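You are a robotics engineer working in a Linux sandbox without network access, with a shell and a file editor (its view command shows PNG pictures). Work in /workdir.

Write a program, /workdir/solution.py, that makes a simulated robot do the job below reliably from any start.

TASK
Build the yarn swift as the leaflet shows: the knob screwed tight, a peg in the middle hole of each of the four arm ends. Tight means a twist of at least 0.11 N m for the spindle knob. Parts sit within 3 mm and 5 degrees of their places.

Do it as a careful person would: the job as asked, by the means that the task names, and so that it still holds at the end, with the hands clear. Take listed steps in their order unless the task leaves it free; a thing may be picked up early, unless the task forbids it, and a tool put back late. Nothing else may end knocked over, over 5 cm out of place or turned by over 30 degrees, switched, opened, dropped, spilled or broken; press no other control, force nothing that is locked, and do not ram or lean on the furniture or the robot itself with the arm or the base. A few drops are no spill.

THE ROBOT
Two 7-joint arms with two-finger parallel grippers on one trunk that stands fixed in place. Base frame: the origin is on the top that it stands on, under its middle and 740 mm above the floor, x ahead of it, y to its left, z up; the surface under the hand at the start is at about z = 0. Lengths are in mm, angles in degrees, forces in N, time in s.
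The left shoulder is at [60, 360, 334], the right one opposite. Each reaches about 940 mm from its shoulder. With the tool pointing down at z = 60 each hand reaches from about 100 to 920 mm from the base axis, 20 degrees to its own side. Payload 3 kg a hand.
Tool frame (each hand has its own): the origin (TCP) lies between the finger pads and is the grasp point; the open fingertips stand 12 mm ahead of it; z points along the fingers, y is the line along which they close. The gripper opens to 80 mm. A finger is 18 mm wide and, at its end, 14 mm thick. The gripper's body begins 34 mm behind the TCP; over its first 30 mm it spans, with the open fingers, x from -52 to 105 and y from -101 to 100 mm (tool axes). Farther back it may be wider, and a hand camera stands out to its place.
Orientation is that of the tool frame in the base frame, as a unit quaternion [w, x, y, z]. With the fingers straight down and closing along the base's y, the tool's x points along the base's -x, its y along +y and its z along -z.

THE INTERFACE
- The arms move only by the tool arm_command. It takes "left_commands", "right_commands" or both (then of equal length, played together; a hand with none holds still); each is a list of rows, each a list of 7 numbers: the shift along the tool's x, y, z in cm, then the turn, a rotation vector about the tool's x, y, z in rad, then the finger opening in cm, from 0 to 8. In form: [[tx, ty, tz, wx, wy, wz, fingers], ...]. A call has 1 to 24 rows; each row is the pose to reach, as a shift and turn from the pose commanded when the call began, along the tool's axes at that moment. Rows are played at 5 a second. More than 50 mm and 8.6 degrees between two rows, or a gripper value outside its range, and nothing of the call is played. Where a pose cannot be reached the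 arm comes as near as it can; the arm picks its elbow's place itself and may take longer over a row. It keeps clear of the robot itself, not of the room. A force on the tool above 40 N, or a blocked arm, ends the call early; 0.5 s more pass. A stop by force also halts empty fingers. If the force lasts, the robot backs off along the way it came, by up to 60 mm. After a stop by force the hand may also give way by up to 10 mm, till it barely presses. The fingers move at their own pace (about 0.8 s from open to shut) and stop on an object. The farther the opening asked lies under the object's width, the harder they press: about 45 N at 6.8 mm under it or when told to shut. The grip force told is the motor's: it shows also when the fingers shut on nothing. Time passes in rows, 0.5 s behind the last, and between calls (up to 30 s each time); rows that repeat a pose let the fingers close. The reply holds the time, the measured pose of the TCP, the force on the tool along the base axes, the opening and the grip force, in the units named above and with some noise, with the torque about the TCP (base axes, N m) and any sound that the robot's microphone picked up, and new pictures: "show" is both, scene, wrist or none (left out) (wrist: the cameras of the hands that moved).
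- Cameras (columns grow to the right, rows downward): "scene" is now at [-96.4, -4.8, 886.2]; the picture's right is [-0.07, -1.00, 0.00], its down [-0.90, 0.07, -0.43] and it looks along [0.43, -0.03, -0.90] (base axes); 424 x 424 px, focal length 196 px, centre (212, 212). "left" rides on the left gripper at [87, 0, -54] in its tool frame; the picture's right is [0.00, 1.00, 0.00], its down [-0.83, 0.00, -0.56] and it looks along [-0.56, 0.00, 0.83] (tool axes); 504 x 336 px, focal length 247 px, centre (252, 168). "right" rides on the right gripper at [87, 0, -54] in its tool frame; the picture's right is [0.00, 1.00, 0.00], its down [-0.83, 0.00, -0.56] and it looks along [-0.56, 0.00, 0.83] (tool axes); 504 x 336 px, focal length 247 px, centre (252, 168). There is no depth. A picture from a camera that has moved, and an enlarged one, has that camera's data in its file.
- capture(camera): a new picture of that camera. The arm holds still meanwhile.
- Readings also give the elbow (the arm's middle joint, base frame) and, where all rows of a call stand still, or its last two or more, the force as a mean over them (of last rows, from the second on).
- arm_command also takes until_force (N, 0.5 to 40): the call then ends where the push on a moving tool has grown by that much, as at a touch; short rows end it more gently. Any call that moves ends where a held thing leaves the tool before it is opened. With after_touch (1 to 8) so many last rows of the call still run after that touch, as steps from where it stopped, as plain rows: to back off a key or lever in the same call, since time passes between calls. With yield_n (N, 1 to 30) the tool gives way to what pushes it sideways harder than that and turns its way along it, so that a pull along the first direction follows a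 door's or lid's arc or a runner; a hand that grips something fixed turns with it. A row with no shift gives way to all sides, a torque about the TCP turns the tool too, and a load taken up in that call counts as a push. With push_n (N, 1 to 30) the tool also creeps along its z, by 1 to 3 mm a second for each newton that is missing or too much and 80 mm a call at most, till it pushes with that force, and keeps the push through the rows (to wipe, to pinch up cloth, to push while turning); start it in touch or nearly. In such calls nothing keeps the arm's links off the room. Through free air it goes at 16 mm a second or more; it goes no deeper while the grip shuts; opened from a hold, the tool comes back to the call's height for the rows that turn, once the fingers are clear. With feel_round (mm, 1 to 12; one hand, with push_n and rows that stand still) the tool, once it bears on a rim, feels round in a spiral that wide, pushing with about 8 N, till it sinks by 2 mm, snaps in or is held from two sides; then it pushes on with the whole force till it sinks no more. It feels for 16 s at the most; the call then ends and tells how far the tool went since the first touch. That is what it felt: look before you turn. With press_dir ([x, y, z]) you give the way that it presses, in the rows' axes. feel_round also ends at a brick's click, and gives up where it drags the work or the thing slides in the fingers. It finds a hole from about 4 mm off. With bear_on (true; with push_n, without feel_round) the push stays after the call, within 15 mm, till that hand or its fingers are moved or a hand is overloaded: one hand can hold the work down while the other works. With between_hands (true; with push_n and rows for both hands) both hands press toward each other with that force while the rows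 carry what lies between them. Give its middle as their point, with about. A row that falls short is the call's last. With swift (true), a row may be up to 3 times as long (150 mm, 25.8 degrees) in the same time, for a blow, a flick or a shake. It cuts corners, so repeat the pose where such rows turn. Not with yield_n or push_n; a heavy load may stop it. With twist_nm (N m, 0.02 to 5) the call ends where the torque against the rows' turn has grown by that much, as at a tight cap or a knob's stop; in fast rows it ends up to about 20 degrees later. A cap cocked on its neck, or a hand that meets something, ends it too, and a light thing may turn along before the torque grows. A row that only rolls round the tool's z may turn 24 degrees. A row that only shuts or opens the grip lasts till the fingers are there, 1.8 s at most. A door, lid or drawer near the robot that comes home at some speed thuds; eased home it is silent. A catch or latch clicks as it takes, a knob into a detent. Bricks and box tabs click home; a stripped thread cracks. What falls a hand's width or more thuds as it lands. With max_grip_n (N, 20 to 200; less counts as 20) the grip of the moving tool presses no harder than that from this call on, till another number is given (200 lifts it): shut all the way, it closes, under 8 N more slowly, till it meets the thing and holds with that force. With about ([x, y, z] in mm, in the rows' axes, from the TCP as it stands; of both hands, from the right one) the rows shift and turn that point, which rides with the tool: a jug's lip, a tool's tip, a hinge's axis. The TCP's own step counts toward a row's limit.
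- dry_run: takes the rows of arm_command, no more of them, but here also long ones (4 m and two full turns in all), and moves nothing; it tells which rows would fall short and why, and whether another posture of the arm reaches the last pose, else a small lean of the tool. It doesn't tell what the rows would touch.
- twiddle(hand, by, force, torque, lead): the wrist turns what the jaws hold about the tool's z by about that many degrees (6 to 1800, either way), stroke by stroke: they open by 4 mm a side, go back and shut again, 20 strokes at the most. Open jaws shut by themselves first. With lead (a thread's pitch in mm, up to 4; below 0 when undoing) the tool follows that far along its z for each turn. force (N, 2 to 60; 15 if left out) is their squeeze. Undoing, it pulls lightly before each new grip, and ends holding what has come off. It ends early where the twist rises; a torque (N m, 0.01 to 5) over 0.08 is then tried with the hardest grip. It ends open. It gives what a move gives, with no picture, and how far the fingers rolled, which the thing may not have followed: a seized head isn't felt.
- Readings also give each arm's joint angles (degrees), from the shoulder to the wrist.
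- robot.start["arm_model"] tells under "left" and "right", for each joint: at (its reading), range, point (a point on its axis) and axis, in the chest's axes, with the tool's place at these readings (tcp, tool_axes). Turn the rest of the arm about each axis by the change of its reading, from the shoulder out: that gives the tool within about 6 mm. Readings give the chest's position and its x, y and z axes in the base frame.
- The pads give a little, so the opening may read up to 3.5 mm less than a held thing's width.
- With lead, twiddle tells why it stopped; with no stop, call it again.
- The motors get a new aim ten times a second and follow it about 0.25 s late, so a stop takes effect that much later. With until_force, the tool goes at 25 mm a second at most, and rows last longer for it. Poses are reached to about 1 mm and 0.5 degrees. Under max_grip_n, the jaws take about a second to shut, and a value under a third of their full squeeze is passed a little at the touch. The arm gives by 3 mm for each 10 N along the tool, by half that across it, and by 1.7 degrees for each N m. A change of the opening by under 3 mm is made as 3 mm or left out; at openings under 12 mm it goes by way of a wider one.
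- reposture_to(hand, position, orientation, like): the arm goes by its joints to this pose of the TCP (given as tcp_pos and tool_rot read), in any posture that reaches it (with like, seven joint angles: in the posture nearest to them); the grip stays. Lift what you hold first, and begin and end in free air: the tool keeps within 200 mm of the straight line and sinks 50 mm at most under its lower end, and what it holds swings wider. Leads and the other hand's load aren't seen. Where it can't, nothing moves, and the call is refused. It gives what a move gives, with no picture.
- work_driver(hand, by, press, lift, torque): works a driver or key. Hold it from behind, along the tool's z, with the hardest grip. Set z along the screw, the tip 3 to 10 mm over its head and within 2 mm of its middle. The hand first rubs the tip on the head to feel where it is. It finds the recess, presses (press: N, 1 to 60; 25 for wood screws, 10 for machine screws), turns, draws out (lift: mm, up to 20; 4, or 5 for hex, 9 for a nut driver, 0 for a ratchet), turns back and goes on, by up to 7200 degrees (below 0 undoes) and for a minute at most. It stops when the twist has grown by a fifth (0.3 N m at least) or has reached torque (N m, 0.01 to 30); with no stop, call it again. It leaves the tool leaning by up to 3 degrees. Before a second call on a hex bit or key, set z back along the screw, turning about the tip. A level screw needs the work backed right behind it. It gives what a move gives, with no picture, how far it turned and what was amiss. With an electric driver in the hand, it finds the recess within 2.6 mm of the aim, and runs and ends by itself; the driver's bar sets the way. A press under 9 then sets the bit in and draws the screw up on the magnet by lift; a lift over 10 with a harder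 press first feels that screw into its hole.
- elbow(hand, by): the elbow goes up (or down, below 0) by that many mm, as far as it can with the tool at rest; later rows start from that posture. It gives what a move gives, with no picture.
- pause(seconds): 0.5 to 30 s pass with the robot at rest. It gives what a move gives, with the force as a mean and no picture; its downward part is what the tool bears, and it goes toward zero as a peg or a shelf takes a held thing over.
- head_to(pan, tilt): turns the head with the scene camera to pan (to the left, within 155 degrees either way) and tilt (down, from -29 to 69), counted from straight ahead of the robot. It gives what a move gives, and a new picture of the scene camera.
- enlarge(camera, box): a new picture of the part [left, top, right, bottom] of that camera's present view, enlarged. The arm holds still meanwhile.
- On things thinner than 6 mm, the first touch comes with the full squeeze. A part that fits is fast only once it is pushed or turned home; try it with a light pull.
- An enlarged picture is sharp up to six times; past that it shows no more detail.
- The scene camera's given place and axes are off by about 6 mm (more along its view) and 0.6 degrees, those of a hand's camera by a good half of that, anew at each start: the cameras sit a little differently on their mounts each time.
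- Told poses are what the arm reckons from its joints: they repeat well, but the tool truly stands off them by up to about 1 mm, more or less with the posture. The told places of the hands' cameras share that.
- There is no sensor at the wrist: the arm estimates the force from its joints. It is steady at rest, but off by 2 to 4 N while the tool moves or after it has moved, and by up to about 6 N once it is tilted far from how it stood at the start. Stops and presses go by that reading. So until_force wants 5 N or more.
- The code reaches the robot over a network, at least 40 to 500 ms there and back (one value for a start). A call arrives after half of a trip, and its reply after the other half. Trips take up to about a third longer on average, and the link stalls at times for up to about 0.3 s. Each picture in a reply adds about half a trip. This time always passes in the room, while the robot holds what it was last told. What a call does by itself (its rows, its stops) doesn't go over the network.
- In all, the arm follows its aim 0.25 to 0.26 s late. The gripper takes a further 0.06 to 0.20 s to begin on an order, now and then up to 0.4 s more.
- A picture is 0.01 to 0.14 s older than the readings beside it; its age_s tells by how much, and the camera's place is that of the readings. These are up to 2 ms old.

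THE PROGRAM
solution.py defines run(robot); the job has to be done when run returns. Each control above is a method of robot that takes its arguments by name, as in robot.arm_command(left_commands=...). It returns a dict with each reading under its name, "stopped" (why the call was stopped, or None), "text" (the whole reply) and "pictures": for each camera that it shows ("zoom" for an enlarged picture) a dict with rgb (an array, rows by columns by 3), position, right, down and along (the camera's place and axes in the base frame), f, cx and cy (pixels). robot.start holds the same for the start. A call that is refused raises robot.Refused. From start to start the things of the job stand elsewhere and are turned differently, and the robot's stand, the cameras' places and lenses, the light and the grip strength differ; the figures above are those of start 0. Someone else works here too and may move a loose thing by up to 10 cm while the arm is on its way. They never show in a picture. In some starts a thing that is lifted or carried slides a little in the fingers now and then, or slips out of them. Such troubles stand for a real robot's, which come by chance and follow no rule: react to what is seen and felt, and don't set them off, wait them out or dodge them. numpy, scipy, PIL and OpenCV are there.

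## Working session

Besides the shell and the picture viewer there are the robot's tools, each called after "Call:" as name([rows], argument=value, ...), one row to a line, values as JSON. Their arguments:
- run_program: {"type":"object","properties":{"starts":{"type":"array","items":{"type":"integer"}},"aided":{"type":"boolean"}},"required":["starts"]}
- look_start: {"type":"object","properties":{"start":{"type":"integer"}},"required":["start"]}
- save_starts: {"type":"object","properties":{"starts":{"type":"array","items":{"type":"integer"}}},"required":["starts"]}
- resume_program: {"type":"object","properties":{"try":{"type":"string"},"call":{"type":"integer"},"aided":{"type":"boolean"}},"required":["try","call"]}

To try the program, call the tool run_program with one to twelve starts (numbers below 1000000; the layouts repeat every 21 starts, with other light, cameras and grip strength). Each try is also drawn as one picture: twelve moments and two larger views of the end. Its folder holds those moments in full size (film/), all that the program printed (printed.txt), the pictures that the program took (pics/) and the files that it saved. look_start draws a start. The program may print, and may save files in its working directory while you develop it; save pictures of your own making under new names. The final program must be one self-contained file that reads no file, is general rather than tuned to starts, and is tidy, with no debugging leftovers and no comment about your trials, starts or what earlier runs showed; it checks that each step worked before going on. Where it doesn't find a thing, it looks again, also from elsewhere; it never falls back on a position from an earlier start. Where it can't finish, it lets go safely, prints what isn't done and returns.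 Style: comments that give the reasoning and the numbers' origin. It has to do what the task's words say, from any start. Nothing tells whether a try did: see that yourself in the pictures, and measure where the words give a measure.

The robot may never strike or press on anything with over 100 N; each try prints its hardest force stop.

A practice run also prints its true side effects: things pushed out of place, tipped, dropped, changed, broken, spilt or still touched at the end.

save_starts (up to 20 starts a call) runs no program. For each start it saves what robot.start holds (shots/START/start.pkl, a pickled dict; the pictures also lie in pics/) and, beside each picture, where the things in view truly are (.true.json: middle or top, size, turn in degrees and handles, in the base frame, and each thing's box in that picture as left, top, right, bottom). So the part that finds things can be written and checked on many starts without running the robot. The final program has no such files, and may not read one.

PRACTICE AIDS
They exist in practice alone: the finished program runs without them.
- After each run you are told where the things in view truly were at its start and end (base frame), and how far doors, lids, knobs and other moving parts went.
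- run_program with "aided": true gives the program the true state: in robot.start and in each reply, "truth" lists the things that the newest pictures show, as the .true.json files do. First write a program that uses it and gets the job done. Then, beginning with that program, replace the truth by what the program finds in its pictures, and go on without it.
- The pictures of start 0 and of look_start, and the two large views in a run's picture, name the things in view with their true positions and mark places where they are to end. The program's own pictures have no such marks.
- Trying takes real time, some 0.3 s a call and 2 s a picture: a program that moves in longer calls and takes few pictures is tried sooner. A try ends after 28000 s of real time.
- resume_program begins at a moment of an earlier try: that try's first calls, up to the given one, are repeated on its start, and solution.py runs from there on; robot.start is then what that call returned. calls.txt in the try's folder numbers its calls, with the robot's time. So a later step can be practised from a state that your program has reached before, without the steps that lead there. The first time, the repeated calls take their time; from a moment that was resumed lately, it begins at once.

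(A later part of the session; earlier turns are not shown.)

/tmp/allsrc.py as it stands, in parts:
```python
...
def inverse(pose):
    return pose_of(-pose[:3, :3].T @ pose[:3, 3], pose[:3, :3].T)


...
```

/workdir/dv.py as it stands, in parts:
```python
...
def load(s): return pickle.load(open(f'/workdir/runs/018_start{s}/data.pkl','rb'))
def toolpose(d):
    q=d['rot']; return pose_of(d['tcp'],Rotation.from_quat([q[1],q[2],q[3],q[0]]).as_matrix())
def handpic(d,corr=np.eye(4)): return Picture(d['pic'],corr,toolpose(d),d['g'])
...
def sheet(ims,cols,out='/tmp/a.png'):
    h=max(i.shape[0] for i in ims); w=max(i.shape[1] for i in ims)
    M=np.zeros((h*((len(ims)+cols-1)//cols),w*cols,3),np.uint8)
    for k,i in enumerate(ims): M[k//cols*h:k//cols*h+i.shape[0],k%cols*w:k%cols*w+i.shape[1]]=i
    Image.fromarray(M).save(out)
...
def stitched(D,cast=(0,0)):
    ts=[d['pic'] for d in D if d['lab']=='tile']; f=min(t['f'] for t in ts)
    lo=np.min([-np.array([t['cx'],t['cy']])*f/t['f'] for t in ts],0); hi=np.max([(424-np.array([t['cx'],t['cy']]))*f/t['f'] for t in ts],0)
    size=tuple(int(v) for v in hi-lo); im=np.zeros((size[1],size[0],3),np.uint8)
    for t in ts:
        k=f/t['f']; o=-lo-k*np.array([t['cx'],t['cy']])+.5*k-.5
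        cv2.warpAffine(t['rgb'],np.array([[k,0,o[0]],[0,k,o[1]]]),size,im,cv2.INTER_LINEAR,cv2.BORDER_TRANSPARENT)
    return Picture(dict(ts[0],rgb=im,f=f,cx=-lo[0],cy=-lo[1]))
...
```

```bash
cd /workdir && cat lib0.py lib1.py lib2.py && cat t_gather.py | head -120
```

```text
import numpy as np
from scipy.spatial.transform import Rotation as Rot
def quat(q): return Rot.from_quat([q[1],q[2],q[3],q[0]]).as_matrix()
def down(yaw=0,pitch=0):
    return Rot.from_euler('z',yaw,degrees=True).as_matrix()@np.diag([-1.,1,-1])@Rot.from_euler('y',pitch,degrees=True).as_matrix()
class B:
    def __init__(s,robot):
        s.r=robot; s.st=robot.start; s.g={'left':8,'right':8}
    def pose(s,h): return np.array(s.st[h+'_tcp_pos'],float),quat(s.st[h+'_tool_rot'])
    def move(s,h,p,R=None,g=None,step=40,astep=8,**k):
        p0,R0=s.pose(h)
        if R is None:R=R0
        if g is not None: s.g[h]=g/10
        while True:
            p0,R0=s.pose(h)
            d=R0.T@(np.array(p,float)-p0); w=Rot.from_matrix(R0.T@R).as_rotvec()
            n=max(1,int(np.ceil(max(np.linalg.norm(d)/step,np.degrees(np.linalg.norm(w))/astep))))
            m=min(n,24)
            rows=[[*(d*i/n/10),*(w*i/n),s.g[h]] for i in range(1,m+1)]
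            s.st=s.r.arm_command(**{h+'_commands':[list(map(float,r)) for r in rows]},**k)
            if m==n or s.st['stopped']: break
        print(h,np.round(p,1),'->',s.st[h+'_tcp_pos'],s.st[h+'_joint angles'],s.st[h+'_contact_force'],s.st[h+'_grip_width'],s.st['stopped'])
        return s.st
def proj(c,P):
    d=np.array(P,float)-np.array(c['position'])
    z=d@np.array(c['along'])
    return np.array([c['cx']+c['f']*(d@np.array(c['right']))/z,c['cy']+c['f']*(d@np.array(c['down']))/z]),z
def zoomat(robot,h,c,P,mm):
    u,z=proj(c,P); s=c['f']*mm/z/2
    return robot.enlarge(camera=h,box=[float(max(0,u[0]-1.5*s)),float(max(0,u[1]-s)),float(min(504,u[0]+1.5*s)),float(min(336,u[1]+s))])
def view(b,h,P,dist,yaw,pitch,mm):
    R=down(yaw,pitch)
    a=np.array([-0.5616,0,0.8274]); 
    p=np.array(P,float)-R@(np.array([87,0,-54.])+a*dist)
    b.move(h,[p[0],p[1],max(p[2],200)],R)
    r=b.move(h,p,R,show='wrist')
    zoomat(b.r,h,r['pictures'][h],P,mm)
    b.move(h,[p[0],p[1],max(p[2],200)],R)
import numpy as np
from scipy.spatial.transform import Rotation as Rot
def quat(q): return Rot.from_quat([q[1],q[2],q[3],q[0]]).as_matrix()
def down(yaw=0,pitch=0):
    return Rot.from_euler('z',yaw,degrees=True).as_matrix()@np.diag([-1.,1,-1])@Rot.from_euler('y',pitch,degrees=True).as_matrix()
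def hd(yaw): return np.array([-np.cos(np.radians(yaw)),-np.sin(np.radians(yaw)),0])
class H:
    def __init__(s,robot,h,g=80):
        s.r=robot; s.h=h; s.st=robot.start; s.g=g; s.p,s.R=s.pose()
    def pose(s): return np.array(s.st[s.h+'_tcp_pos'],float),quat(s.st[s.h+'_tool_rot'])
    def rows(s,poses,lab='',**k):
        rows=[[*map(float,s.R.T@(np.array(p)-s.p)/10),*map(float,Rot.from_matrix(s.R.T@R).as_rotvec()),s.g/10] for p,R in poses]
        s.st=s.r.arm_command(**{s.h+'_commands':rows},**k)
        s.p,s.R=np.array(poses[-1][0],float),poses[-1][1]
        s.log(lab)
        if s.st['stopped']:
            q=s.pose()[0]; s.p=np.array([s.p[0],s.p[1],q[2]])
        return s.st
    def log(s,lab=''):
        h=s.h
        print(lab,np.round(s.p,1),s.st[h+'_tcp_pos'],'F',s.st[h+'_contact_force'],'T',s.st[h+'_torque'],s.st[h+'_grip_width'],(s.st['stopped'] or '')[:20])
    def move(s,p,R=None,g=None,step=40,**k):
        if R is None:R=s.R
        if g is not None: s.g=g
        p=np.array(p,float); p0,R0=s.p,s.R
        w=Rot.from_matrix(R0.T@R).as_rotvec()
        n=max(1,int(np.ceil(max(np.linalg.norm(p-p0)/step,np.degrees(np.linalg.norm(w))/8))))
        P=[(p0+(p-p0)*i/n,R0@Rot.from_rotvec(w*i/n).as_matrix()) for i in range(1,n+1)]
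        for i in range(0,n,24):
            s.rows(P[i:i+24],**k)
            if s.st['stopped']: break
        return s.st
    def grip(s,g,**k):
        s.g=g; return s.rows([(s.p,s.R)]*2,'grip',**k)
def tr(robot,name):
    r=robot.capture(camera='scene')
    for t in r.get('truth',[]):
        if any(n in t['name'] for n in name): print('   T',t['name'],t['centre'],t['yaw'],t['tilt'])
def proj(c,P):
    d=np.array(P,float)-np.array(c['position'])
    z=d@np.array(c['along'])
    return np.array([c['cx']+c['f']*(d@np.array(c['right']))/z,c['cy']+c['f']*(d@np.array(c['down']))/z]),z
def zoomat(robot,h,c,P,mm):
    u,z=proj(c,P); s=c['f']*mm/z/2
    return robot.enlarge(camera=h,box=[float(max(0,u[0]-1.5*s)),float(max(0,u[1]-s)),float(min(504,u[0]+1.5*s)),float(min(336,u[1]+s))])
def sync(a):
    q=a.pose()[0]; e=q-a.p
    if np.linalg.norm(e)>0.8: a.p=a.p+e*0.8; return True
def goto(a,p,R=None,**k):
    a.move(p,R,**k)
    for i in range(3):
        if a.st['stopped'] or not sync(a): break
        a.move(p,R)
def pick(a,P,yaw,pitch,off,dz,w,zc=190):
    R=down(yaw,pitch); p=np.array(P,float)-off*hd(yaw)+[0,0,dz]
    goto(a,[p[0],p[1],zc],R,g=w+20)
    goto(a,p+[0,0,30],R)
    goto(a,p,R,step=10)
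    a.grip(0)
    a.move([p[0],p[1],zc],R)
def lower(a,x,y,zend,f=9):
    for t in range(10):
        a.move([x,y,zend],step=4,until_force=f)
        z=a.pose()[0][2]
        if z<zend+2.5: return
        a.move([x,y,z+2.5])
        a.rows([([x+.8*np.cos(i*1.3+t),y+.8*np.sin(i*1.3+t),z+1.5-0.3*i],a.R) for i in range(16)]+[([x,y,z-4],a.R)],'dither',until_force=f)
def thread(a,S,yaw2,pitch,off,dz,w,zfinal,ztip):
    R=down(yaw2,pitch); p=np.array([S[0],S[1],0.])-off*hd(yaw2)
    a.move(p+[0,0,190],R)
    goto(a,p+[0,0,ztip+dz+3],R)
    lower(a,p[0],p[1],zfinal+dz-1.5)
    a.grip(w+12)
    q=a.pose()[0]
    a.move([q[0],q[1],200],R)
def where(robot,name):
    r=robot.capture(camera='scene')
    return [t for t in r['truth'] if name in t['name']]
import pickle
H.log=lambda s,lab='':None
def run(robot):
    D=[]
    hs={'left':H(robot,'left'),'right':H(robot,'right')}
    def keep(lab,pic,h=None,st=None,truth=None):
        D.append(dict(lab=lab,pic=pic,h=h,tcp=st and st[h+'_tcp_pos'],rot=st and st[h+'_tool_rot'],g=st and st[h+'_grip_width'],j=st and st[h+'_joint angles'],truth=truth))
    def park(h):
        s=1 if h=='left' else -1
        a=hs[h]; a.move([a.p[0],a.p[1],max(a.p[2],260)]); a.move([480,s*400,300],down(-s*45)); a.move([420,s*620,330],down(0)); print(h,a.st[h+'_joint angles'],a.st['stopped'])
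    for h in hs: park(h)
    r=robot.capture(camera='scene'); c=r['pictures']['scene']; keep('scene',c,truth=r.get('truth')); T=r.get('truth') or []
    for y in (-400,0,400):
        U=np.array([proj(c,[x,y+dy,0])[0] for x in (230,720) for dy in (-230,230)])
        r=robot.enlarge(camera='scene',box=[*map(float,np.clip(U.min(0),0,424)),*map(float,np.clip(U.max(0),0,424))]); keep('tile',r['pictures']['zoom'])
    F=[t for t in T if 'with spindle' in t['name']]
    y0=F[0]['centre'][1] if F else -20
    def view(h,P,dist,yaw,pitch,lab):
        a=hs[h]; R=down(yaw,pitch); p=np.array(P,float)-R@(np.array([87,0,-54.])+np.array([-0.5616,0,0.8274])*dist)
        a.move(p,R); a.rows([(a.p,a.R)],show='wrist'); keep(lab,a.st['pictures'][h],h,a.st,a.st.get('truth'))
        if np.linalg.norm(a.pose()[0]-p)>3: print('short',h,lab,yaw,pitch,a.st[h+'_joint angles'])
    for h,s in (('right',1),('left',-1)):
        hs[h].move([500,-s*250,260],down(0))
        for yaw,pitch,dist in ((0,34,230),(0,0,270),(90,0,270),(90,34,320),(180,34,230),(180,0,270),(90,20,230)):
            view(h,[515,y0,33],dist,s*yaw,pitch,'cal')
        for t in T:
            if any(k in t['name'] for k in ('arm','washer','spacer','knob','cross')) and (t['centre'][1]<y0+60)==(h=='right'):
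                view(h,t['centre'],270,s*90 if t['centre'][0]>400 else 0,34,'hover '+t['name'])
        if h=='left': view(h,[415,y0+277,80],220,0,10,'hover pegs')
        view(h,[480,y0-s*280,11],420,0,34,'high')
        park(h)
    pickle.dump(D,open('data.pkl','wb'))
```

View /workdir/start0/pics/000_scene.png

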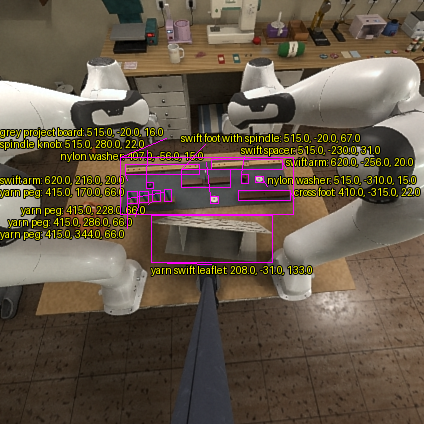

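```bash
cd /workdir && ls runs runs/018_start1 runs/018_start1/pics | head -80; python3 -c "
import json
for s in range(10):
    try:
        L=json.load(open(f'shots/{s}/pics/000_scene.true.json'))['things']
    except Exception as e:
        print(s,e); continue
    print(s,[(t['name'][:12],t['centre'],t.get('yaw'),t.get('tilt')) for t in L if t['name'] in ('swift arm','nylon washer','spindle knob','swift foot with spindle') or 'shirt' in t['name'] or 'leaf' in t['name']])
"
```

```text
runs:
002_start0
003_start0
004_start0
004_start9
005_start0
006_start0
007_start0
008_start0
008_start5
009_start0
010_start0
011_start0
012_start0
013_start0
014_start0
015_start0
016_start1
016_start2
016_start3
016_start4
016_start5
016_start6
016_start7
016_start8
018_start1
018_start23
018_start26
018_start27
018_start49
018_start8

runs/018_start1:
calls.txt
data.pkl
film
film.png
pics
printed.txt
solution.py

runs/018_start1/pics:
000_left.json
000_left.png
000_right.json
000_right.png
000_scene.json
000_scene.png
008_scene.json
008_scene.png
009_zoom.json
009_zoom.png
010_zoom.json
010_zoom.png
011_zoom.json
011_zoom.png
015_right.json
015_right.png
018_right.json
018_right.png
020_right.json
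020_right.png
023_right.json
023_right.png
026_right.json
026_right.png
028_right.json
028_right.png
031_right.json
031_right.png
033_right.json
033_right.png
036_right.json
036_right.png
038_right.json
038_right.png
041_right.json
041_right.png
044_right.json
044_right.png
0 [('swift arm', [620.0, -256.0, 20.0], 90.0, 0), ('nylon washer', [515.0, -310.0, 15.0], 90.0, 0), ('swift arm', [620.0, 216.0, 20.0], 90.0, 180), ('nylon washer', [407.0, -56.0, 15.0], -30.0, 0), ('spindle knob', [515.0, 280.0, 22.0], 90.0, 0), ('swift foot w', [515.0, -20.0, 67.0], 90.0, 0), ('yarn swift l', [208.0, -31.0, 133.0], 80.0, 0)]
1 [('swift arm', [651.0, -310.0, 20.0], 75.0, 0), ('nylon washer', [515.0, -360.0, 15.0], 90.0, 0), ('swift arm', [620.0, 166.0, 20.0], 90.0, 180), ('nylon washer', [377.0, -107.0, 15.0], 89.0, 0), ('spindle knob', [353.0, 222.0, 12.0], -62.0, 16), ('swift foot w', [515.0, -70.0, 67.0], 90.0, 0), ('orange t-shi', [339.0, 519.0, 31.0], None, None)]
2 [('swift arm', [601.0, -375.0, 20.0], 83.0, 0), ('nylon washer', [515.0, -310.0, 15.0], 90.0, 0), ('swift arm', [620.0, 216.0, 20.0], 90.0, 180), ('nylon washer', [294.0, 239.0, 4.0], -50.0, 0), ('spindle knob', [474.0, 273.0, 22.0], 5.0, 0), ('swift foot w', [515.0, -20.0, 67.0], 90.0, 0)]
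3 [Errno 2] No such file or directory: 'shots/3/pics/000_scene.true.json'
4 [('swift arm', [627.0, -354.0, 20.0], 76.0, 0), ('nylon washer', [515.0, -310.0, 15.0], 90.0, 0), ('swift arm', [620.0, 216.0, 20.0], 90.0, 180), ('nylon washer', [324.0, 155.0, 4.0], 0.0, 0), ('spindle knob', [515.0, 280.0, 22.0], 90.0, 0), ('swift foot w', [515.0, -20.0, 67.0], 90.0, 0)]
5 [('swift arm', [645.0, -274.0, 20.0], 80.0, 0), ('nylon washer', [515.0, -310.0, 15.0], 90.0, 0), ('swift arm', [620.0, 216.0, 20.0], 90.0, 180), ('nylon washer', [319.0, -105.0, 4.0], -86.0, 0), ('spindle knob', [515.0, 280.0, 22.0], 90.0, 0), ('swift foot w', [515.0, -20.0, 67.0], 90.0, 0)]
6 [('swift arm', [662.0, -204.0, 20.0], -81.0, 0), ('nylon washer', [515.0, -310.0, 15.0], 90.0, 0), ('swift arm', [620.0, 216.0, 20.0], 90.0, 180), ('nylon washer', [286.0, 413.0, 4.0], -173.0, 0), ('spindle knob', [515.0, 280.0, 22.0], 90.0, 0), ('swift foot w', [515.0, -20.0, 67.0], 90.0, 0), ('orange t-shi', [339.0, 569.0, 31.0], None, None)]
7 [('swift arm', [573.0, -312.0, 20.0], 87.0, 0), ('nylon washer', [515.0, -310.0, 15.0], 90.0, 0), ('swift arm', [620.0, 216.0, 20.0], 90.0, 180), ('nylon washer', [374.0, 68.0, 15.0], -98.0, 0), ('spindle knob', [481.0, 288.0, 22.0], -122.0, 0), ('swift foot w', [515.0, -20.0, 67.0], 90.0, 0), ('orange t-shi', [339.0, 569.0, 31.0], None, None)]
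8 [('swift arm', [592.0, -300.0, 20.0], 95.0, 0), ('nylon washer', [515.0, -260.0, 15.0], 90.0, 0), ('swift arm', [620.0, 266.0, 20.0], 90.0, 180), ('nylon washer', [362.0, 474.0, 13.0], -114.0, 28), ('spindle knob', [515.0, 330.0, 22.0], 90.0, 0), ('orange t-shi', [338.0, 619.0, 31.0], None, None), ('swift foot w', [515.0, 30.0, 67.0], 90.0, 0)]
9 [('swift arm', [620.0, -256.0, 20.0], 90.0, 0), ('nylon washer', [515.0, -310.0, 15.0], 90.0, 0), ('swift arm', [620.0, 216.0, 20.0], 90.0, 180), ('nylon washer', [437.0, 17.0, 15.0], -168.0, 0), ('spindle knob', [515.0, 280.0, 22.0], 90.0, 0), ('swift foot w', [515.0, -20.0, 67.0], 90.0, 0), ('orange t-shi', [339.0, 569.0, 31.0], None, None), ('yarn swift l', [195.0, -5.0, 133.0], 85.0, 0)]
```

```bash
cd /workdir && cat > t11.py <<'E'
from dv import *
ims=[]
for s in (1,8,49,23):
    D=load(s); p=stitched(D); ims.append(np.clip(p.rgb,0,255).astype(np.uint8)); print(p.rgb.shape,p.f)
sheet(ims,2)
E
python3 t11.py; cat runs/018_start1/printed.txt | head; cat runs/018_start1/calls.txt | head -20
```

```text
(473, 1057, 3) 773.9
(436, 1072, 3) 794.6
(459, 1059, 3) 787.8
(450, 1064, 3) 784.9
left [-12.8, -19.0, -21.9, 137.8, -7.9, 60.3, -29.5] None
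right [-10.5, -19.4, -23.9, 138.0, -9.0, 60.1, -28.9] None
right [-11.4, -19.2, -23.1, 137.9, -8.7, 60.2, -28.9] None
left [-12.1, -19.2, -22.3, 138.0, -8.3, 59.8, -29.2] None
1 0.9 s arm_command
2 2.9 s arm_command
3 4.9 s arm_command
4 5.9 s arm_command
5 8.1 s arm_command
6 10.9 s arm_command
7 11.2 s capture
8 11.7 s enlarge
9 12.2 s enlarge
10 12.6 s enlarge
11 16.4 s arm_command
12 18.6 s arm_command
13 20.4 s arm_command
14 22.3 s arm_command
15 23.4 s arm_command
16 26.7 s arm_command
17 27.8 s arm_command
18 29.9 s arm_command
19 30.9 s arm_command
20 34.2 s arm_command
```

View /tmp/a.png

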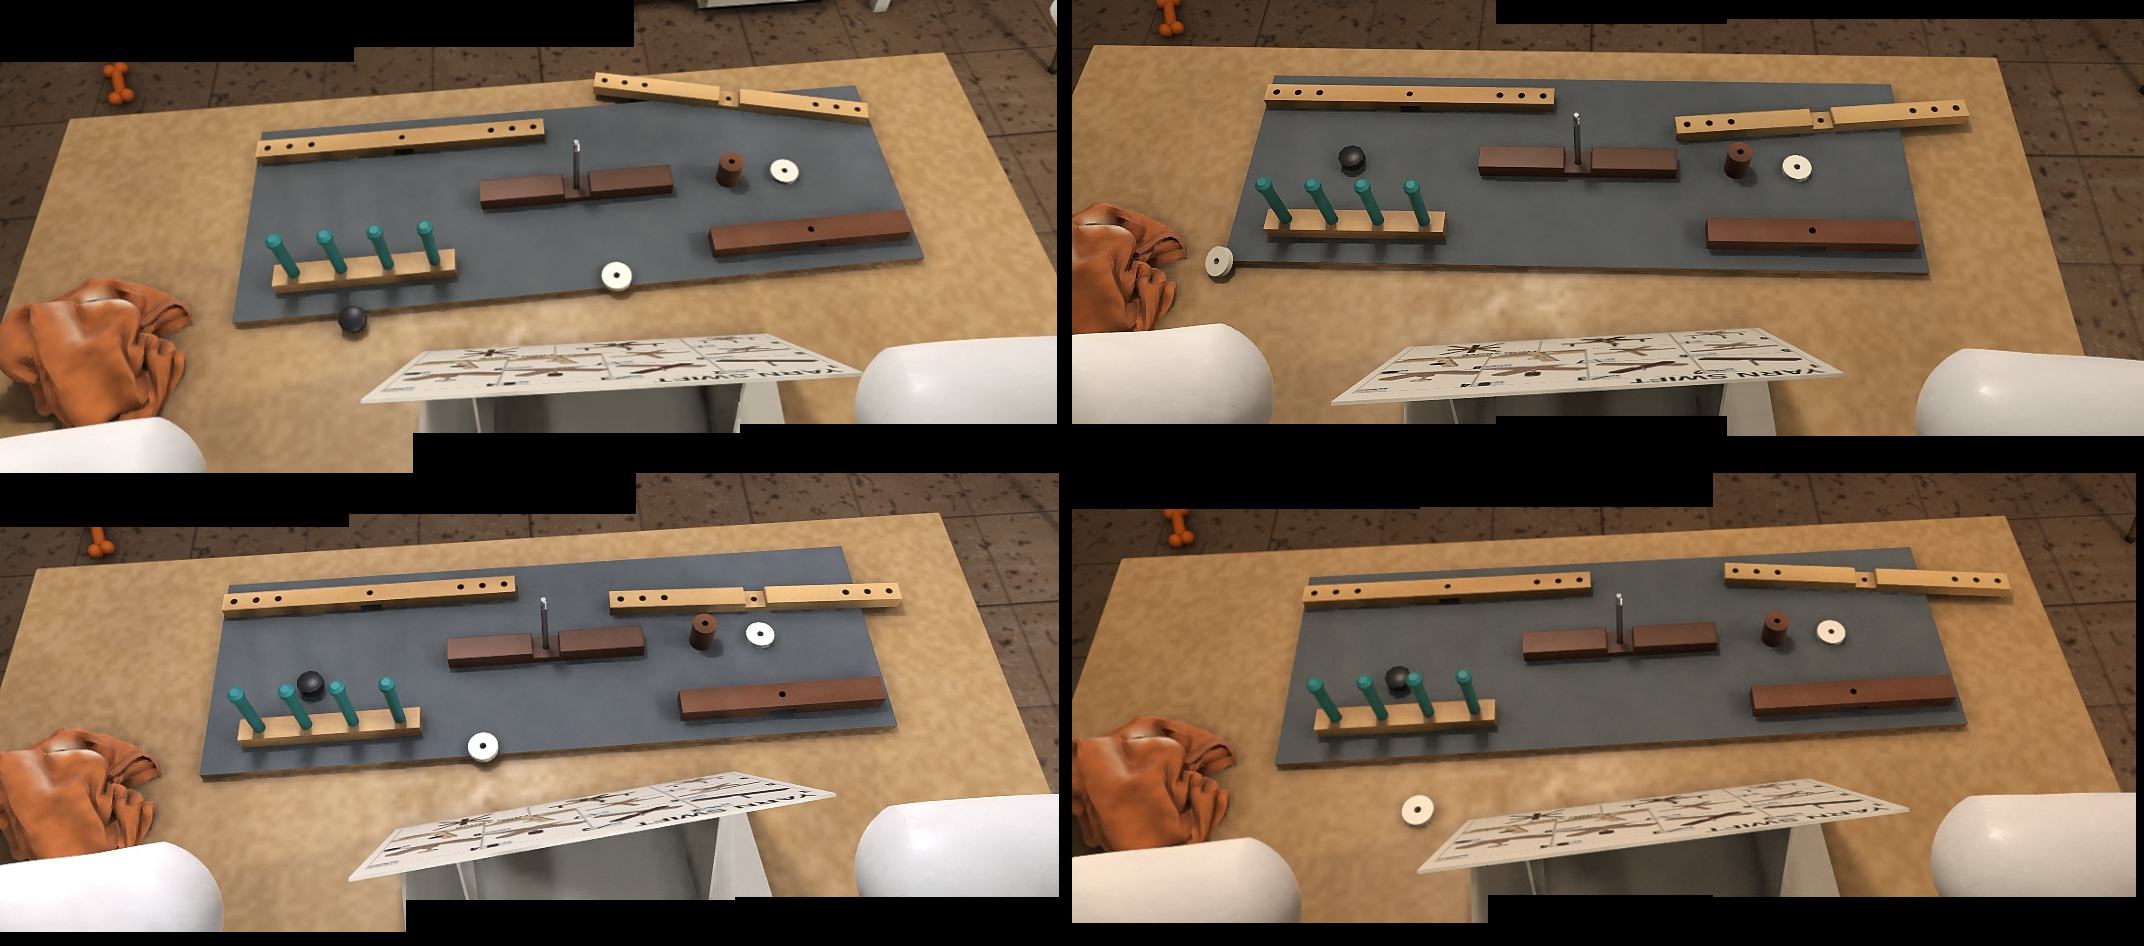

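```bash
cd /workdir && for r in 011 012 013 014 015; do echo "=== $r"; sed -n '/^def run/,$p' runs/${r}_start0/solution.py | head -50; done; python3 - <<'E'
import pickle
d=pickle.load(open('/workdir/shots/0/start.pkl','rb'))
print(d.keys())
for j in d['arm_model']['right']['joints'] if 'joints' in d['arm_model']['right'] else d['arm_model']['right']: print(j)
print({k:v for k,v in d['arm_model']['right'].items() if k!='joints'})
print([j['range'] for j in d['arm_model']['left']['joints']])
E
```

```text
=== 011
def run(robot):
    a=H(robot,'right'); l=H(robot,'left')
    l.move([450,400,320],down(0))
    def S():
        a.move([450,-350,250],down(0)); tr(robot,['foot','spacer','washer','arm']); return where(robot,'with spindle')[0]['centre']
    pick(a,[407,-56,19],135,30,0,8,38)
    a.move([515,-400,190],down(0,30)); a.move([515,-400,40]); a.move([515,-400,26],step=3,until_force=6); a.grip(55); a.move([515,-400,190])
    pick(a,[410,-315,33],90,36,33,0,34); thread(a,[515,-20],0,36,33,0,34,33,133); s=S()
    pick(a,[515,-230,51],0,34,0,2,32); thread(a,s,0,34,0,2,32,73,162); s=S()
    pick(a,[515,-310,19],0,34,0,8,38); thread(a,s,0,34,0,8,38,81,130); s=S()
    pick(a,[620,-256,29],90,34,30,0,28); thread(a,s,135,34,30,0,28,99,140); s=S()
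    pick(l,[620,216,29],-90,34,30,0,28); thread(l,s,-135,34,30,0,28,99,131); l.move([450,400,250],down(0)); s=S()
    w=[t for t in where(robot,'washer') if t['centre'][2]<30][0]['centre']
    pick(a,[w[0],w[1],19],0,34,0,8,38); thread(a,s,0,34,0,8,38,107,130); s=S()
    pick(l,[515,280,32],0,0,0,-3,33)
    l.move([s[0],s[1],190]); goto(l,[s[0],s[1],145],show='wrist')
=== 012
def run(robot):
    l=H(robot,'left',0)
    # knob sits 2.5 mm toward +x in the hand
    print([t for t in robot.start.get('truth',[]) if 'knob' in t['name'] or 'spindle' in t['name']])
    goto(l,[511,-20,145],show='wrist')
    tr(robot,['knob','spindle'])
    for z in range(143,130,-1):
        l.rows([([511,-20,z],l.R)]*3)
        if l.st['left_contact_force'][2]>6: break
    tr(robot,['knob','spindle'])
    for i in range(3):
        r=robot.twiddle(hand='left',by=720,lead=1.25,torque=0.15)
        print(r['text']); print([k for k in r])
        tr(robot,['knob','spindle','arm'])
=== 013
def run(robot):
    for i in range(2):
        r=robot.twiddle(hand='left',by=1080,lead=1.25,torque=0.15)
        print('\n'.join(x for x in r['text'].split('\n') if not x.startswith(('right','chest','head','left_elb'))))
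        print('STOPPED',r['stopped'],{k:v for k,v in r.items() if not k.startswith(('left','right','chest','head','truth','pictures','text'))})
        for t in robot.capture(camera='scene')['truth']:
            if 'knob' in t['name'] or 'spindle' in t['name'] or 'arm' in t['name']: print(t)
=== 014
def run(robot):
    l=H(robot,'left',52)
    robot.capture(camera='scene')
    Rz=lambda a: Rot.from_euler('z',a,degrees=True).as_matrix()
    l.move(l.p,Rz(144)@l.R)
    l.grip(0); T(l.st)
    l.move(l.p-[0,0,5],step=1); T(l.st)
    for i in range(6):
        l.move(l.p,Rz(-15)@l.R); T(l.st)
    for i in range(36):
        l.move(l.p,Rz(-4)@l.R); T(l.st)
=== 015
def run(robot):
    l=H(robot,'left',52)
    robot.capture(camera='scene')
    Rz=lambda a: Rot.from_euler('z',a,degrees=True).as_matrix()
    l.move(l.p,Rz(144)@l.R)
    l.grip(0); T(l.st)
    l.move(l.p-[0,0,11],step=1); T(l.st)
    l.move(l.p,Rz(-110)@l.R); T(l.st)
    for i in range(10):
        l.move(l.p,Rz(-3)@l.R); T(l.st)
    l.move(l.p+[0,0,10],step=1); l.grip(50)
    l.move(l.p+[0,0,110]); l.move([450,250,240],down(-90)); l.move([450,250,240],down(0))
    tt=robot.capture(camera='scene')['truth']
    arm=[t for t in tt if t['name']=='swift arm'][0]
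    pegs=sorted([t['centre'] for t in tt if t['name']=='yarn peg'],key=lambda c:-c[1])
    for k in range(2):
        P=pegs[k]
        goto(l,[P[0],P[1],200],down(0),g=36); goto(l,[P[0],P[1],92],step=10,show='wrist'); l.grip(0)
        for z in (94,97,102,110): l.move([P[0],P[1],z],step=2)
        l.move([P[0],P[1],215],show='wrist')
        robot.enlarge(camera='left',box=[147,140,357,280])
        arm=[t for t in robot.capture(camera='scene')['truth'] if t['name']=='swift arm'][0]
        a=np.radians(arm['yaw']+90*k); Q=np.array(arm['centre'][:2])+155*np.array([np.cos(a),np.sin(a)])
        l.move([*Q,215]); goto(l,[*Q,180],show='wrist')
        for z in np.arange(177,148,-2.):
            l.rows([([*Q,z],l.R)]*2); T(l.st,['swift arm'])
            if l.st['left_contact_force'][2]>14: break
        robot.capture(camera='left')
        l.grip(36); l.move([*Q,240],show='wrist'); l.move([450,300,240]); tr(robot,['peg','arm','spindle'])
dict_keys(['stopped', 'text', 'clock', 'left_tcp_pos', 'left_tool_rot', 'left_contact_force', 'left_torque', 'left_grip_width', 'left_finger_force', 'left_joint angles', 'left_elbow', 'right_tcp_pos', 'right_tool_rot', 'right_contact_force', 'right_torque', 'right_grip_width', 'right_finger_force', 'right_joint angles', 'right_elbow', 'chest position', 'chest axes', 'head pan, tilt', 'pictures', 'arm_model'])
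at
range
point
axis
slides
tcp
tool_axes
{'at': [13.13, -4.48, 5.58, 129.81, 0.55, 54.64, 18.42], 'range': [[-164.0, 164.0], [-99.0, 99.0], [-164.0, 164.0], [6.0, 174.0], [-164.0, 164.0], [-33.0, 179.0], [-209.0, 119.0]], 'point': [[60.0, -360.0, 0.0], [60.0, -360.0, 0.0], [35.9, -365.6, 315.1], [113.8, -339.2, 321.5], [456.1, -224.6, 166.6], [456.1, -224.6, 166.6], [539.7, -196.8, 59.7]], 'axis': [[0.0, 0.0, 1.0], [-0.2272, 0.9739, 0.0], [-0.0761, -0.0178, 0.9969], [-0.3205, 0.9472, -0.0076], [0.7741, 0.2573, -0.5785], [-0.3153, 0.949, 0.0002], [0.0002, 0.0003, -1.0]], 'slides': [False, False, False, False, False, False, False], 'tcp': [539.7, -196.8, -40.3], 'tool_axes': [[-1.0, 0.0008, -0.0002], [0.0008, 1.0, 0.0003], [0.0002, 0.0003, -1.0]]}Traceback (most recent call last):
  File "<stdin>", line 6, in <module>
KeyError: 'joints'
```

```bash
cd /workdir && cut -c1-230 runs/013_start0/printed.txt | head -60; echo; cut -c1-230 runs/014_start0/printed.txt | head -50
```

```text
clock: 389.5
left_tcp_pos: [509.0, -15.1, 124.8]
left_tool_rot: [0.003, 0.774, 0.633, -0.01]
left_contact_force: [-0.5, 1.6, 3.2]
left_mean force: [-0.44, 1.52, 3.24]
left_torque: [-0.11, -0.08, 0.07]
left_grip_width: 51.6
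left_finger_force: 0.2
left_joint angles: [12.7, 26.4, 27.1, 119.5, -17.1, 37.9, -50.4]
fingers rolled: 271.0
strokes: 4
stopped: the twist at the wrist rose to the torque asked for
STOPPED the twist at the wrist rose to the torque asked for {'stopped': 'the twist at the wrist rose to the torque asked for', 'clock': 389.5, 'fingers rolled': 271.0, 'strokes': 4}
{'name': 'swift arm', 'centre': [509.0, -15.0, 90.0], 'size': [400.0, 28.0, 18.0], 'yaw': -29.0, 'tilt': 0, 'foot_top_z': [81.0, 99.0]}
{'name': 'swift arm', 'centre': [509.0, -15.0, 90.0], 'size': [400.0, 28.0, 18.0], 'yaw': -118.0, 'tilt': 180, 'foot_top_z': [81.0, 99.0]}
{'name': 'spindle knob', 'centre': [509.0, -15.0, 119.0], 'size': [34.0, 33.0, 21.0], 'yaw': 169.0, 'tilt': 0, 'foot_top_z': [108.0, 129.0]}
{'name': 'swift foot with spindle', 'centre': [509.0, -15.0, 67.0], 'size': [260.0, 34.0, 111.0], 'yaw': -76.0, 'tilt': 0, 'foot_top_z': [11.0, 122.0]}
clock: 404.8
left_tcp_pos: [509.4, -14.5, 124.6]
left_tool_rot: [0.003, 0.918, 0.396, -0.01]
left_contact_force: [1.4, -1.4, -0.1]
left_mean force: [1.5, -1.45, -0.1]
left_torque: [0.23, 0.07, 0.03]
left_grip_width: 51.6
left_finger_force: 0.1
left_joint angles: [7.1, 28.0, 32.8, 118.9, -21.8, 39.3, -79.4]
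fingers rolled: 24.0
strokes: 2
stopped: the twist at the wrist rose to the torque asked for
STOPPED the twist at the wrist rose to the torque asked for {'stopped': 'the twist at the wrist rose to the torque asked for', 'clock': 404.8, 'fingers rolled': 24.0, 'strokes': 2}
{'name': 'swift arm', 'centre': [509.0, -15.0, 90.0], 'size': [400.0, 28.0, 18.0], 'yaw': -56.0, 'tilt': 0, 'foot_top_z': [81.0, 99.0]}
{'name': 'swift arm', 'centre': [509.0, -15.0, 90.0], 'size': [400.0, 28.0, 18.0], 'yaw': -145.0, 'tilt': 180, 'foot_top_z': [81.0, 99.0]}
{'name': 'spindle knob', 'centre': [509.0, -15.0, 119.0], 'size': [34.0, 33.0, 21.0], 'yaw': 136.0, 'tilt': 0, 'foot_top_z': [108.0, 129.0]}
{'name': 'swift foot with spindle', 'centre': [509.0, -15.0, 67.0], 'size': [260.0, 34.0, 111.0], 'yaw': -107.0, 'tilt': 0, 'foot_top_z': [11.0, 122.0]}

 [508.9 -15.4 126.1] [509.3, -14.6, 125.8] F [0.2, 0.5, 2.9] T [-0.07, -0.03, 0.04] 51.6 
grip [508.9 -15.4 126.1] [509.3, -15.3, 126.3] F [0.5, -0.2, 3.5] T [-0.04, 0.11, 0.06] 33.1 
      knob [510.0, -15.0, 119.0] 89.0 foot [510.0, -15.0, 67.0] 85.0 rel 4.0 []
 [508.9 -15.4 121.1] [509.7, -15.4, 126.3] F [-2.8, 3.3, 13.3] T [-0.05, 0.2, 0.03] 33.1 
      knob [510.0, -15.0, 119.0] 89.0 foot [510.0, -15.0, 67.0] 85.0 rel 4.0 []
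 [508.9 -15.4 121.1] [509.4, -15.3, 126.2] F [-0.3, 3.4, 11.7] T [0.08, 0.13, 0.1] 33.1 
      knob [510.0, -15.0, 119.0] 74.0 foot [510.0, -15.0, 67.0] 85.0 rel -11.0 []
 [508.9 -15.4 121.1] [509.5, -15.3, 126.1] F [-2.1, 3.5, 11.2] T [-0.08, -0.02, 0.07] 33.1 
      knob [510.0, -15.0, 119.0] 59.0 foot [510.0, -15.0, 67.0] 85.0 rel -26.0 []
 [508.9 -15.4 121.1] [509.7, -15.3, 126.1] F [-1.7, 1.9, 14.1] T [0.18, 0.06, 0.05] 33.1 
      knob [510.0, -15.0, 119.0] 44.0 foot [510.0, -15.0, 67.0] 85.0 rel -41.0 []
 [508.9 -15.4 121.1] [509.6, -15.3, 126.0] F [1.1, 4.1, 12.7] T [-0.12, 0.54, 0.09] 33.1 
      knob [510.0, -15.0, 119.0] 29.0 foot [510.0, -15.0, 67.0] 85.0 rel -56.0 []
 [508.9 -15.4 121.1] [509.8, -15.3, 125.9] F [-1.6, 4.3, 13.2] T [0.07, 0.31, 0.09] 33.1 
      knob [510.0, -15.0, 119.0] 14.0 foot [510.0, -15.0, 67.0] 85.0 rel -71.0 []
 [508.9 -15.4 121.1] [509.8, -15.4, 125.9] F [1.2, 2.5, 12.8] T [0.1, 0.34, -0.01] 33.1 
      knob [510.0, -15.0, 119.0] -1.0 foot [510.0, -15.0, 67.0] 85.0 rel -86.0 []
 [508.9 -15.4 121.1] [509.8, -15.4, 125.9] F [-1.8, 3.6, 12.6] T [0.21, 0.09, 0.19] 33.1 
      knob [510.0, -15.0, 119.0] -5.0 foot [510.0, -15.0, 67.0] 85.0 rel -90.0 []
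 [508.9 -15.4 121.1] [509.6, -15.4, 125.9] F [-0.9, -0.9, 13.7] T [0.46, 0.27, 0.16] 33.1 
      knob [509.0, -15.0, 119.0] -9.0 foot [510.0, -15.0, 67.0] 85.0 rel -94.0 []
 [508.9 -15.4 121.1] [509.5, -15.4, 125.9] F [-1.0, 2.6, 9.7] T [0.16, 0.1, 0.02] 33.1 
      knob [509.0, -15.0, 119.0] -13.0 foot [509.0, -15.0, 67.0] 85.0 rel -98.0 []
 [508.9 -15.4 121.1] [509.8, -15.5, 125.8] F [-0.4, 1.4, 13.1] T [0.58, 0.03, 0.17] 33.1 
      knob [510.0, -15.0, 119.0] -17.0 foot [510.0, -15.0, 67.0] 85.0 rel -102.0 []
 [508.9 -15.4 121.1] [509.8, -15.4, 125.7] F [-2.4, 2.9, 12.6] T [0.32, 0.15, 0.11] 33.1 
      knob [510.0, -15.0, 119.0] -21.0 foot [510.0, -16.0, 67.0] 85.0 rel -106.0 []
 [508.9 -15.4 121.1] [509.5, -15.4, 125.7] F [1.7, 3.6, 9.5] T [0.15, -0.01, 0.13] 33.1 
      knob [509.0, -15.0, 119.0] -25.0 foot [510.0, -15.0, 67.0] 85.0 rel -110.0 []
 [508.9 -15.4 121.1] [509.6, -15.4, 125.7] F [0.1, 0.1, 11.0] T [0.46, -0.09, 0.09] 33.1 
      knob [509.0, -15.0, 119.0] -29.0 foot [510.0, -16.0, 67.0] 84.0 rel -113.0 []
 [508.9 -15.4 121.1] [509.6, -15.5, 125.7] F [2.0, 0.7, 10.3] T [0.39, 0.04, 0.12] 33.1 
      knob [509.0, -16.0, 119.0] -33.0 foot [510.0, -16.0, 67.0] 84.0 rel -117.0 []
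 [508.9 -15.4 121.1] [509.7, -15.5, 125.6] F [1.0, 1.8, 11.4] T [0.25, 0.29, 0.39] 33.1 
      knob [510.0, -16.0, 119.0] -37.0 foot [510.0, -16.0, 67.0] 84.0 rel -121.0 []
 [508.9 -15.4 121.1] [509.2, -16.0, 125.3] F [-1.8, -1.0, 10.3] T [0.49, -0.03, 0.32] 33.1 
      knob [509.0, -16.0, 119.0] -41.0 foot [509.0, -16.0, 67.0] 81.0 rel -122.0 []
 [508.9 -15.4 121.1] [508.9, -15.7, 125.3] F [-1.1, 0.0, 10.2] T [0.44, 0.17, 0.31] 33.1 
      knob [509.0, -16.0, 119.0] -45.0 foot [509.0, -16.0, 67.0] 77.0 rel -122.0 []
 [508.9 -15.4 121.1] [508.9, -15.6, 125.3] F [-1.1, 0.1, 12.4] T [0.45, 0.09, 0.33] 33.1 
      knob [509.0, -16.0, 119.0] -48.0 foot [509.0, -16.0, 67.0] 73.0 rel -121.0 []
 [508.9 -15.4 121.1] [509.2, -15.7, 125.3] F [-1.1, 1.8, 10.9] T [0.39, 0.1, 0.31] 33.1 
      knob [509.0, -16.0, 119.0] -53.0 foot [509.0, -16.0, 67.0] 69.0 rel -122.0 []
 [508.9 -15.4 121.1] [509.4, -16.1, 125.3] F [-0.4, 0.3, 9.9] T [0.39, 0.02, 0.32] 33.1 
      knob [509.0, -16.0, 119.0] -56.0 foot [509.0, -16.0, 67.0] 65.0 rel -121.0 []
 [508.9 -15.4 121.1] [509.4, -15.4, 125.3] F [-0.8, 0.0, 10.1] T [0.33, 0.22, 0.21] 33.1 
      knob [509.0, -15.0, 119.0] -60.0 foot [509.0, -15.0, 67.0] 61.0 rel -121.0 []
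 [508.9 -15.4 121.1] [509.3, -15.4, 125.3] F [0.8, 0.7, 12.1] T [0.44, 0.07, 0.35] 33.1 
      knob [509.0, -15.0, 119.0] -65.0 foot [509.0, -15.0, 67.0] 57.0 rel -122.0 []
 [508.9 -15.4 121.1] [509.0, -15.8, 125.3] F [-1.0, 1.1, 10.3] T [0.28, 0.08, 0.19] 33.1 
```

```bash
cd /workdir && python3 - <<'E'
from dv import *
D=load(1)
for d in D[4:9]:
    p=d['pic']; print({k:v for k,v in p.items() if k!='rgb'}, d['tcp'], d['rot'])
    P=handpic(d); M=inverse(toolpose(d))@P.told; print(M[:3,3], np.degrees(cv2.Rodrigues(M[:3,:3])[0].ravel()), M[:3,2])
im=np.array(Image.open('runs/018_start1/pics/015_right.png').convert('RGB')); print(np.abs(im.astype(int)-D[4]['pic']['rgb']).max())
import glob
for s in range(10):
    d=pickle.load(open(f'shots/{s}/start.pkl','rb')); print(d['head pan, tilt'],d['left_tcp_pos'],d['right_tcp_pos'],d['left_tool_rot'],d['chest position'],d['left_grip_width'], d['pictures']['scene']['position'])
E
```

```text
{'position': array([515.6, -18.5, 262.8]), 'right': array([0., 1., 0.]), 'down': array([ 1., -0.,  0.]), 'along': array([ 0.,  0., -1.]), 'f': 246.6, 'cx': 252.0, 'cy': 168.0, 'age_s': 0.098} [556.3, -19.8, 169.4] [-0.292, 0.0, 0.956, 0.0]
[ 85.94   1.3  -54.72] [-26.86 -26.78  87.06] [-0.56  0.    0.83]
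{'position': array([364.1, -19.1, 256.9]), 'right': array([-0.,  1.,  0.]), 'down': array([ 0.83, -0.  ,  0.56]), 'along': array([ 0.56,  0.  , -0.83]), 'f': 246.6, 'cx': 252.0, 'cy': 168.0, 'age_s': 0.108} [450.2, -19.7, 202.5] [0.001, 0.0, 1.0, 0.002]
[ 85.99   0.82 -54.57] [-26.86 -26.78  87.07] [-0.56  0.    0.83]
{'position': array([ 514.4, -170.1,  256.7]), 'right': array([-1., -0., -0.]), 'down': array([-0.  ,  0.83,  0.56]), 'along': array([ 0.  ,  0.56, -0.83]), 'f': 246.6, 'cx': 252.0, 'cy': 168.0, 'age_s': 0.088} [515.3, -83.9, 202.6] [0.0, -0.707, 0.707, 0.0]
[ 86.2   0.9 -54.1] [-26.88 -26.9   87.04] [-0.56 -0.    0.83]
{'position': array([514.3, -20.2, 353.2]), 'right': array([-1.,  0., -0.]), 'down': array([0.  , 1.  , 0.01]), 'along': array([ 0.  ,  0.01, -1.  ]), 'f': 246.6, 'cx': 252.0, 'cy': 168.0, 'age_s': 0.105} [515.3, 20.9, 259.9] [-0.206, -0.676, 0.677, -0.205]
[ 86.05   1.02 -54.67] [-26.83 -26.94  87.01] [-0.56 -0.    0.83]
{'position': array([514.9, -20.9, 262.7]), 'right': array([-0., -1., -0.]), 'down': array([-1.,  0.,  0.]), 'along': array([-0.,  0., -1.]), 'f': 246.6, 'cx': 252.0, 'cy': 168.0, 'age_s': 0.119} [473.8, -20.1, 169.5] [0.001, 0.957, -0.001, 0.292]
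[ 86.13   0.82 -54.38] [-26.69 -26.86  87.05] [-0.56 -0.    0.83]
0
[-4.2, 64.5] [522.9, 244.2, 319.4] [539.8, -196.8, 293.7] [0.0, 0.0, 1.0, 0.0] [0.1, 0.0, 334.1] 79.9 [-96.4  -4.8 886.2]
[-6.0, 56.6] [500.7, 237.3, 321.6] [565.0, -177.4, 354.4] [0.0, 0.0, 1.0, 0.0] [0.2, -0.1, 334.1] 80.0 [-86.8  -7.7 895.7]
[-6.0, 51.5] [493.7, 248.8, 335.4] [528.0, -242.0, 335.6] [0.0, -0.001, 1.0, 0.0] [-0.1, -0.1, 333.9] 80.0 [-81.2  -8.3 902.5]
[-1.7, 57.1] [445.1, 269.2, 336.3] [590.7, -208.5, 304.8] [-0.001, 0.0, 1.0, 0.0] [-0.1, -0.1, 334.1] 80.1 [-86.9  -2.2 895.1]
[-6.0, 57.9] [509.4, 233.3, 335.8] [609.3, -152.7, 358.0] [0.0, 0.0, 1.0, 0.0] [0.1, 0.1, 334.0] 80.0 [-88.3  -7.6 894. ]
[-0.4, 57.5] [467.7, 224.6, 331.5] [591.1, -227.3, 330.2] [0.0, 0.0, 1.0, 0.0] [0.2, -0.2, 333.9] 79.9 [-87.4  -0.6 894.5]
[-3.5, 66.1] [547.8, 384.8, 310.8] [599.2, -168.4, 292.5] [0.0, 0.0, 1.0, 0.0] [0.0, 0.0, 334.0] 79.9 [-98.4  -3.7 884.5]
[-5.4, 53.7] [473.2, 298.9, 284.0] [668.4, -171.8, 341.5] [0.0, 0.0, 1.0, 0.0] [0.0, -0.1, 334.2] 79.9 [-83.4  -7.2 899.6]
[1.7, 60.6] [536.1, 405.0, 262.9] [647.2, -158.8, 364.0] [0.0, 0.0, 1.0, 0.0] [-0.0, -0.1, 333.8] 80.0 [-91.1   2.  890.8]
[-7.7, 46.6] [462.5, 306.9, 297.5] [507.4, -198.7, 296.5] [0.0, 0.0, 1.0, 0.0] [0.1, -0.0, 334.1] 80.0 [-75.5 -11.5 908.1]
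```

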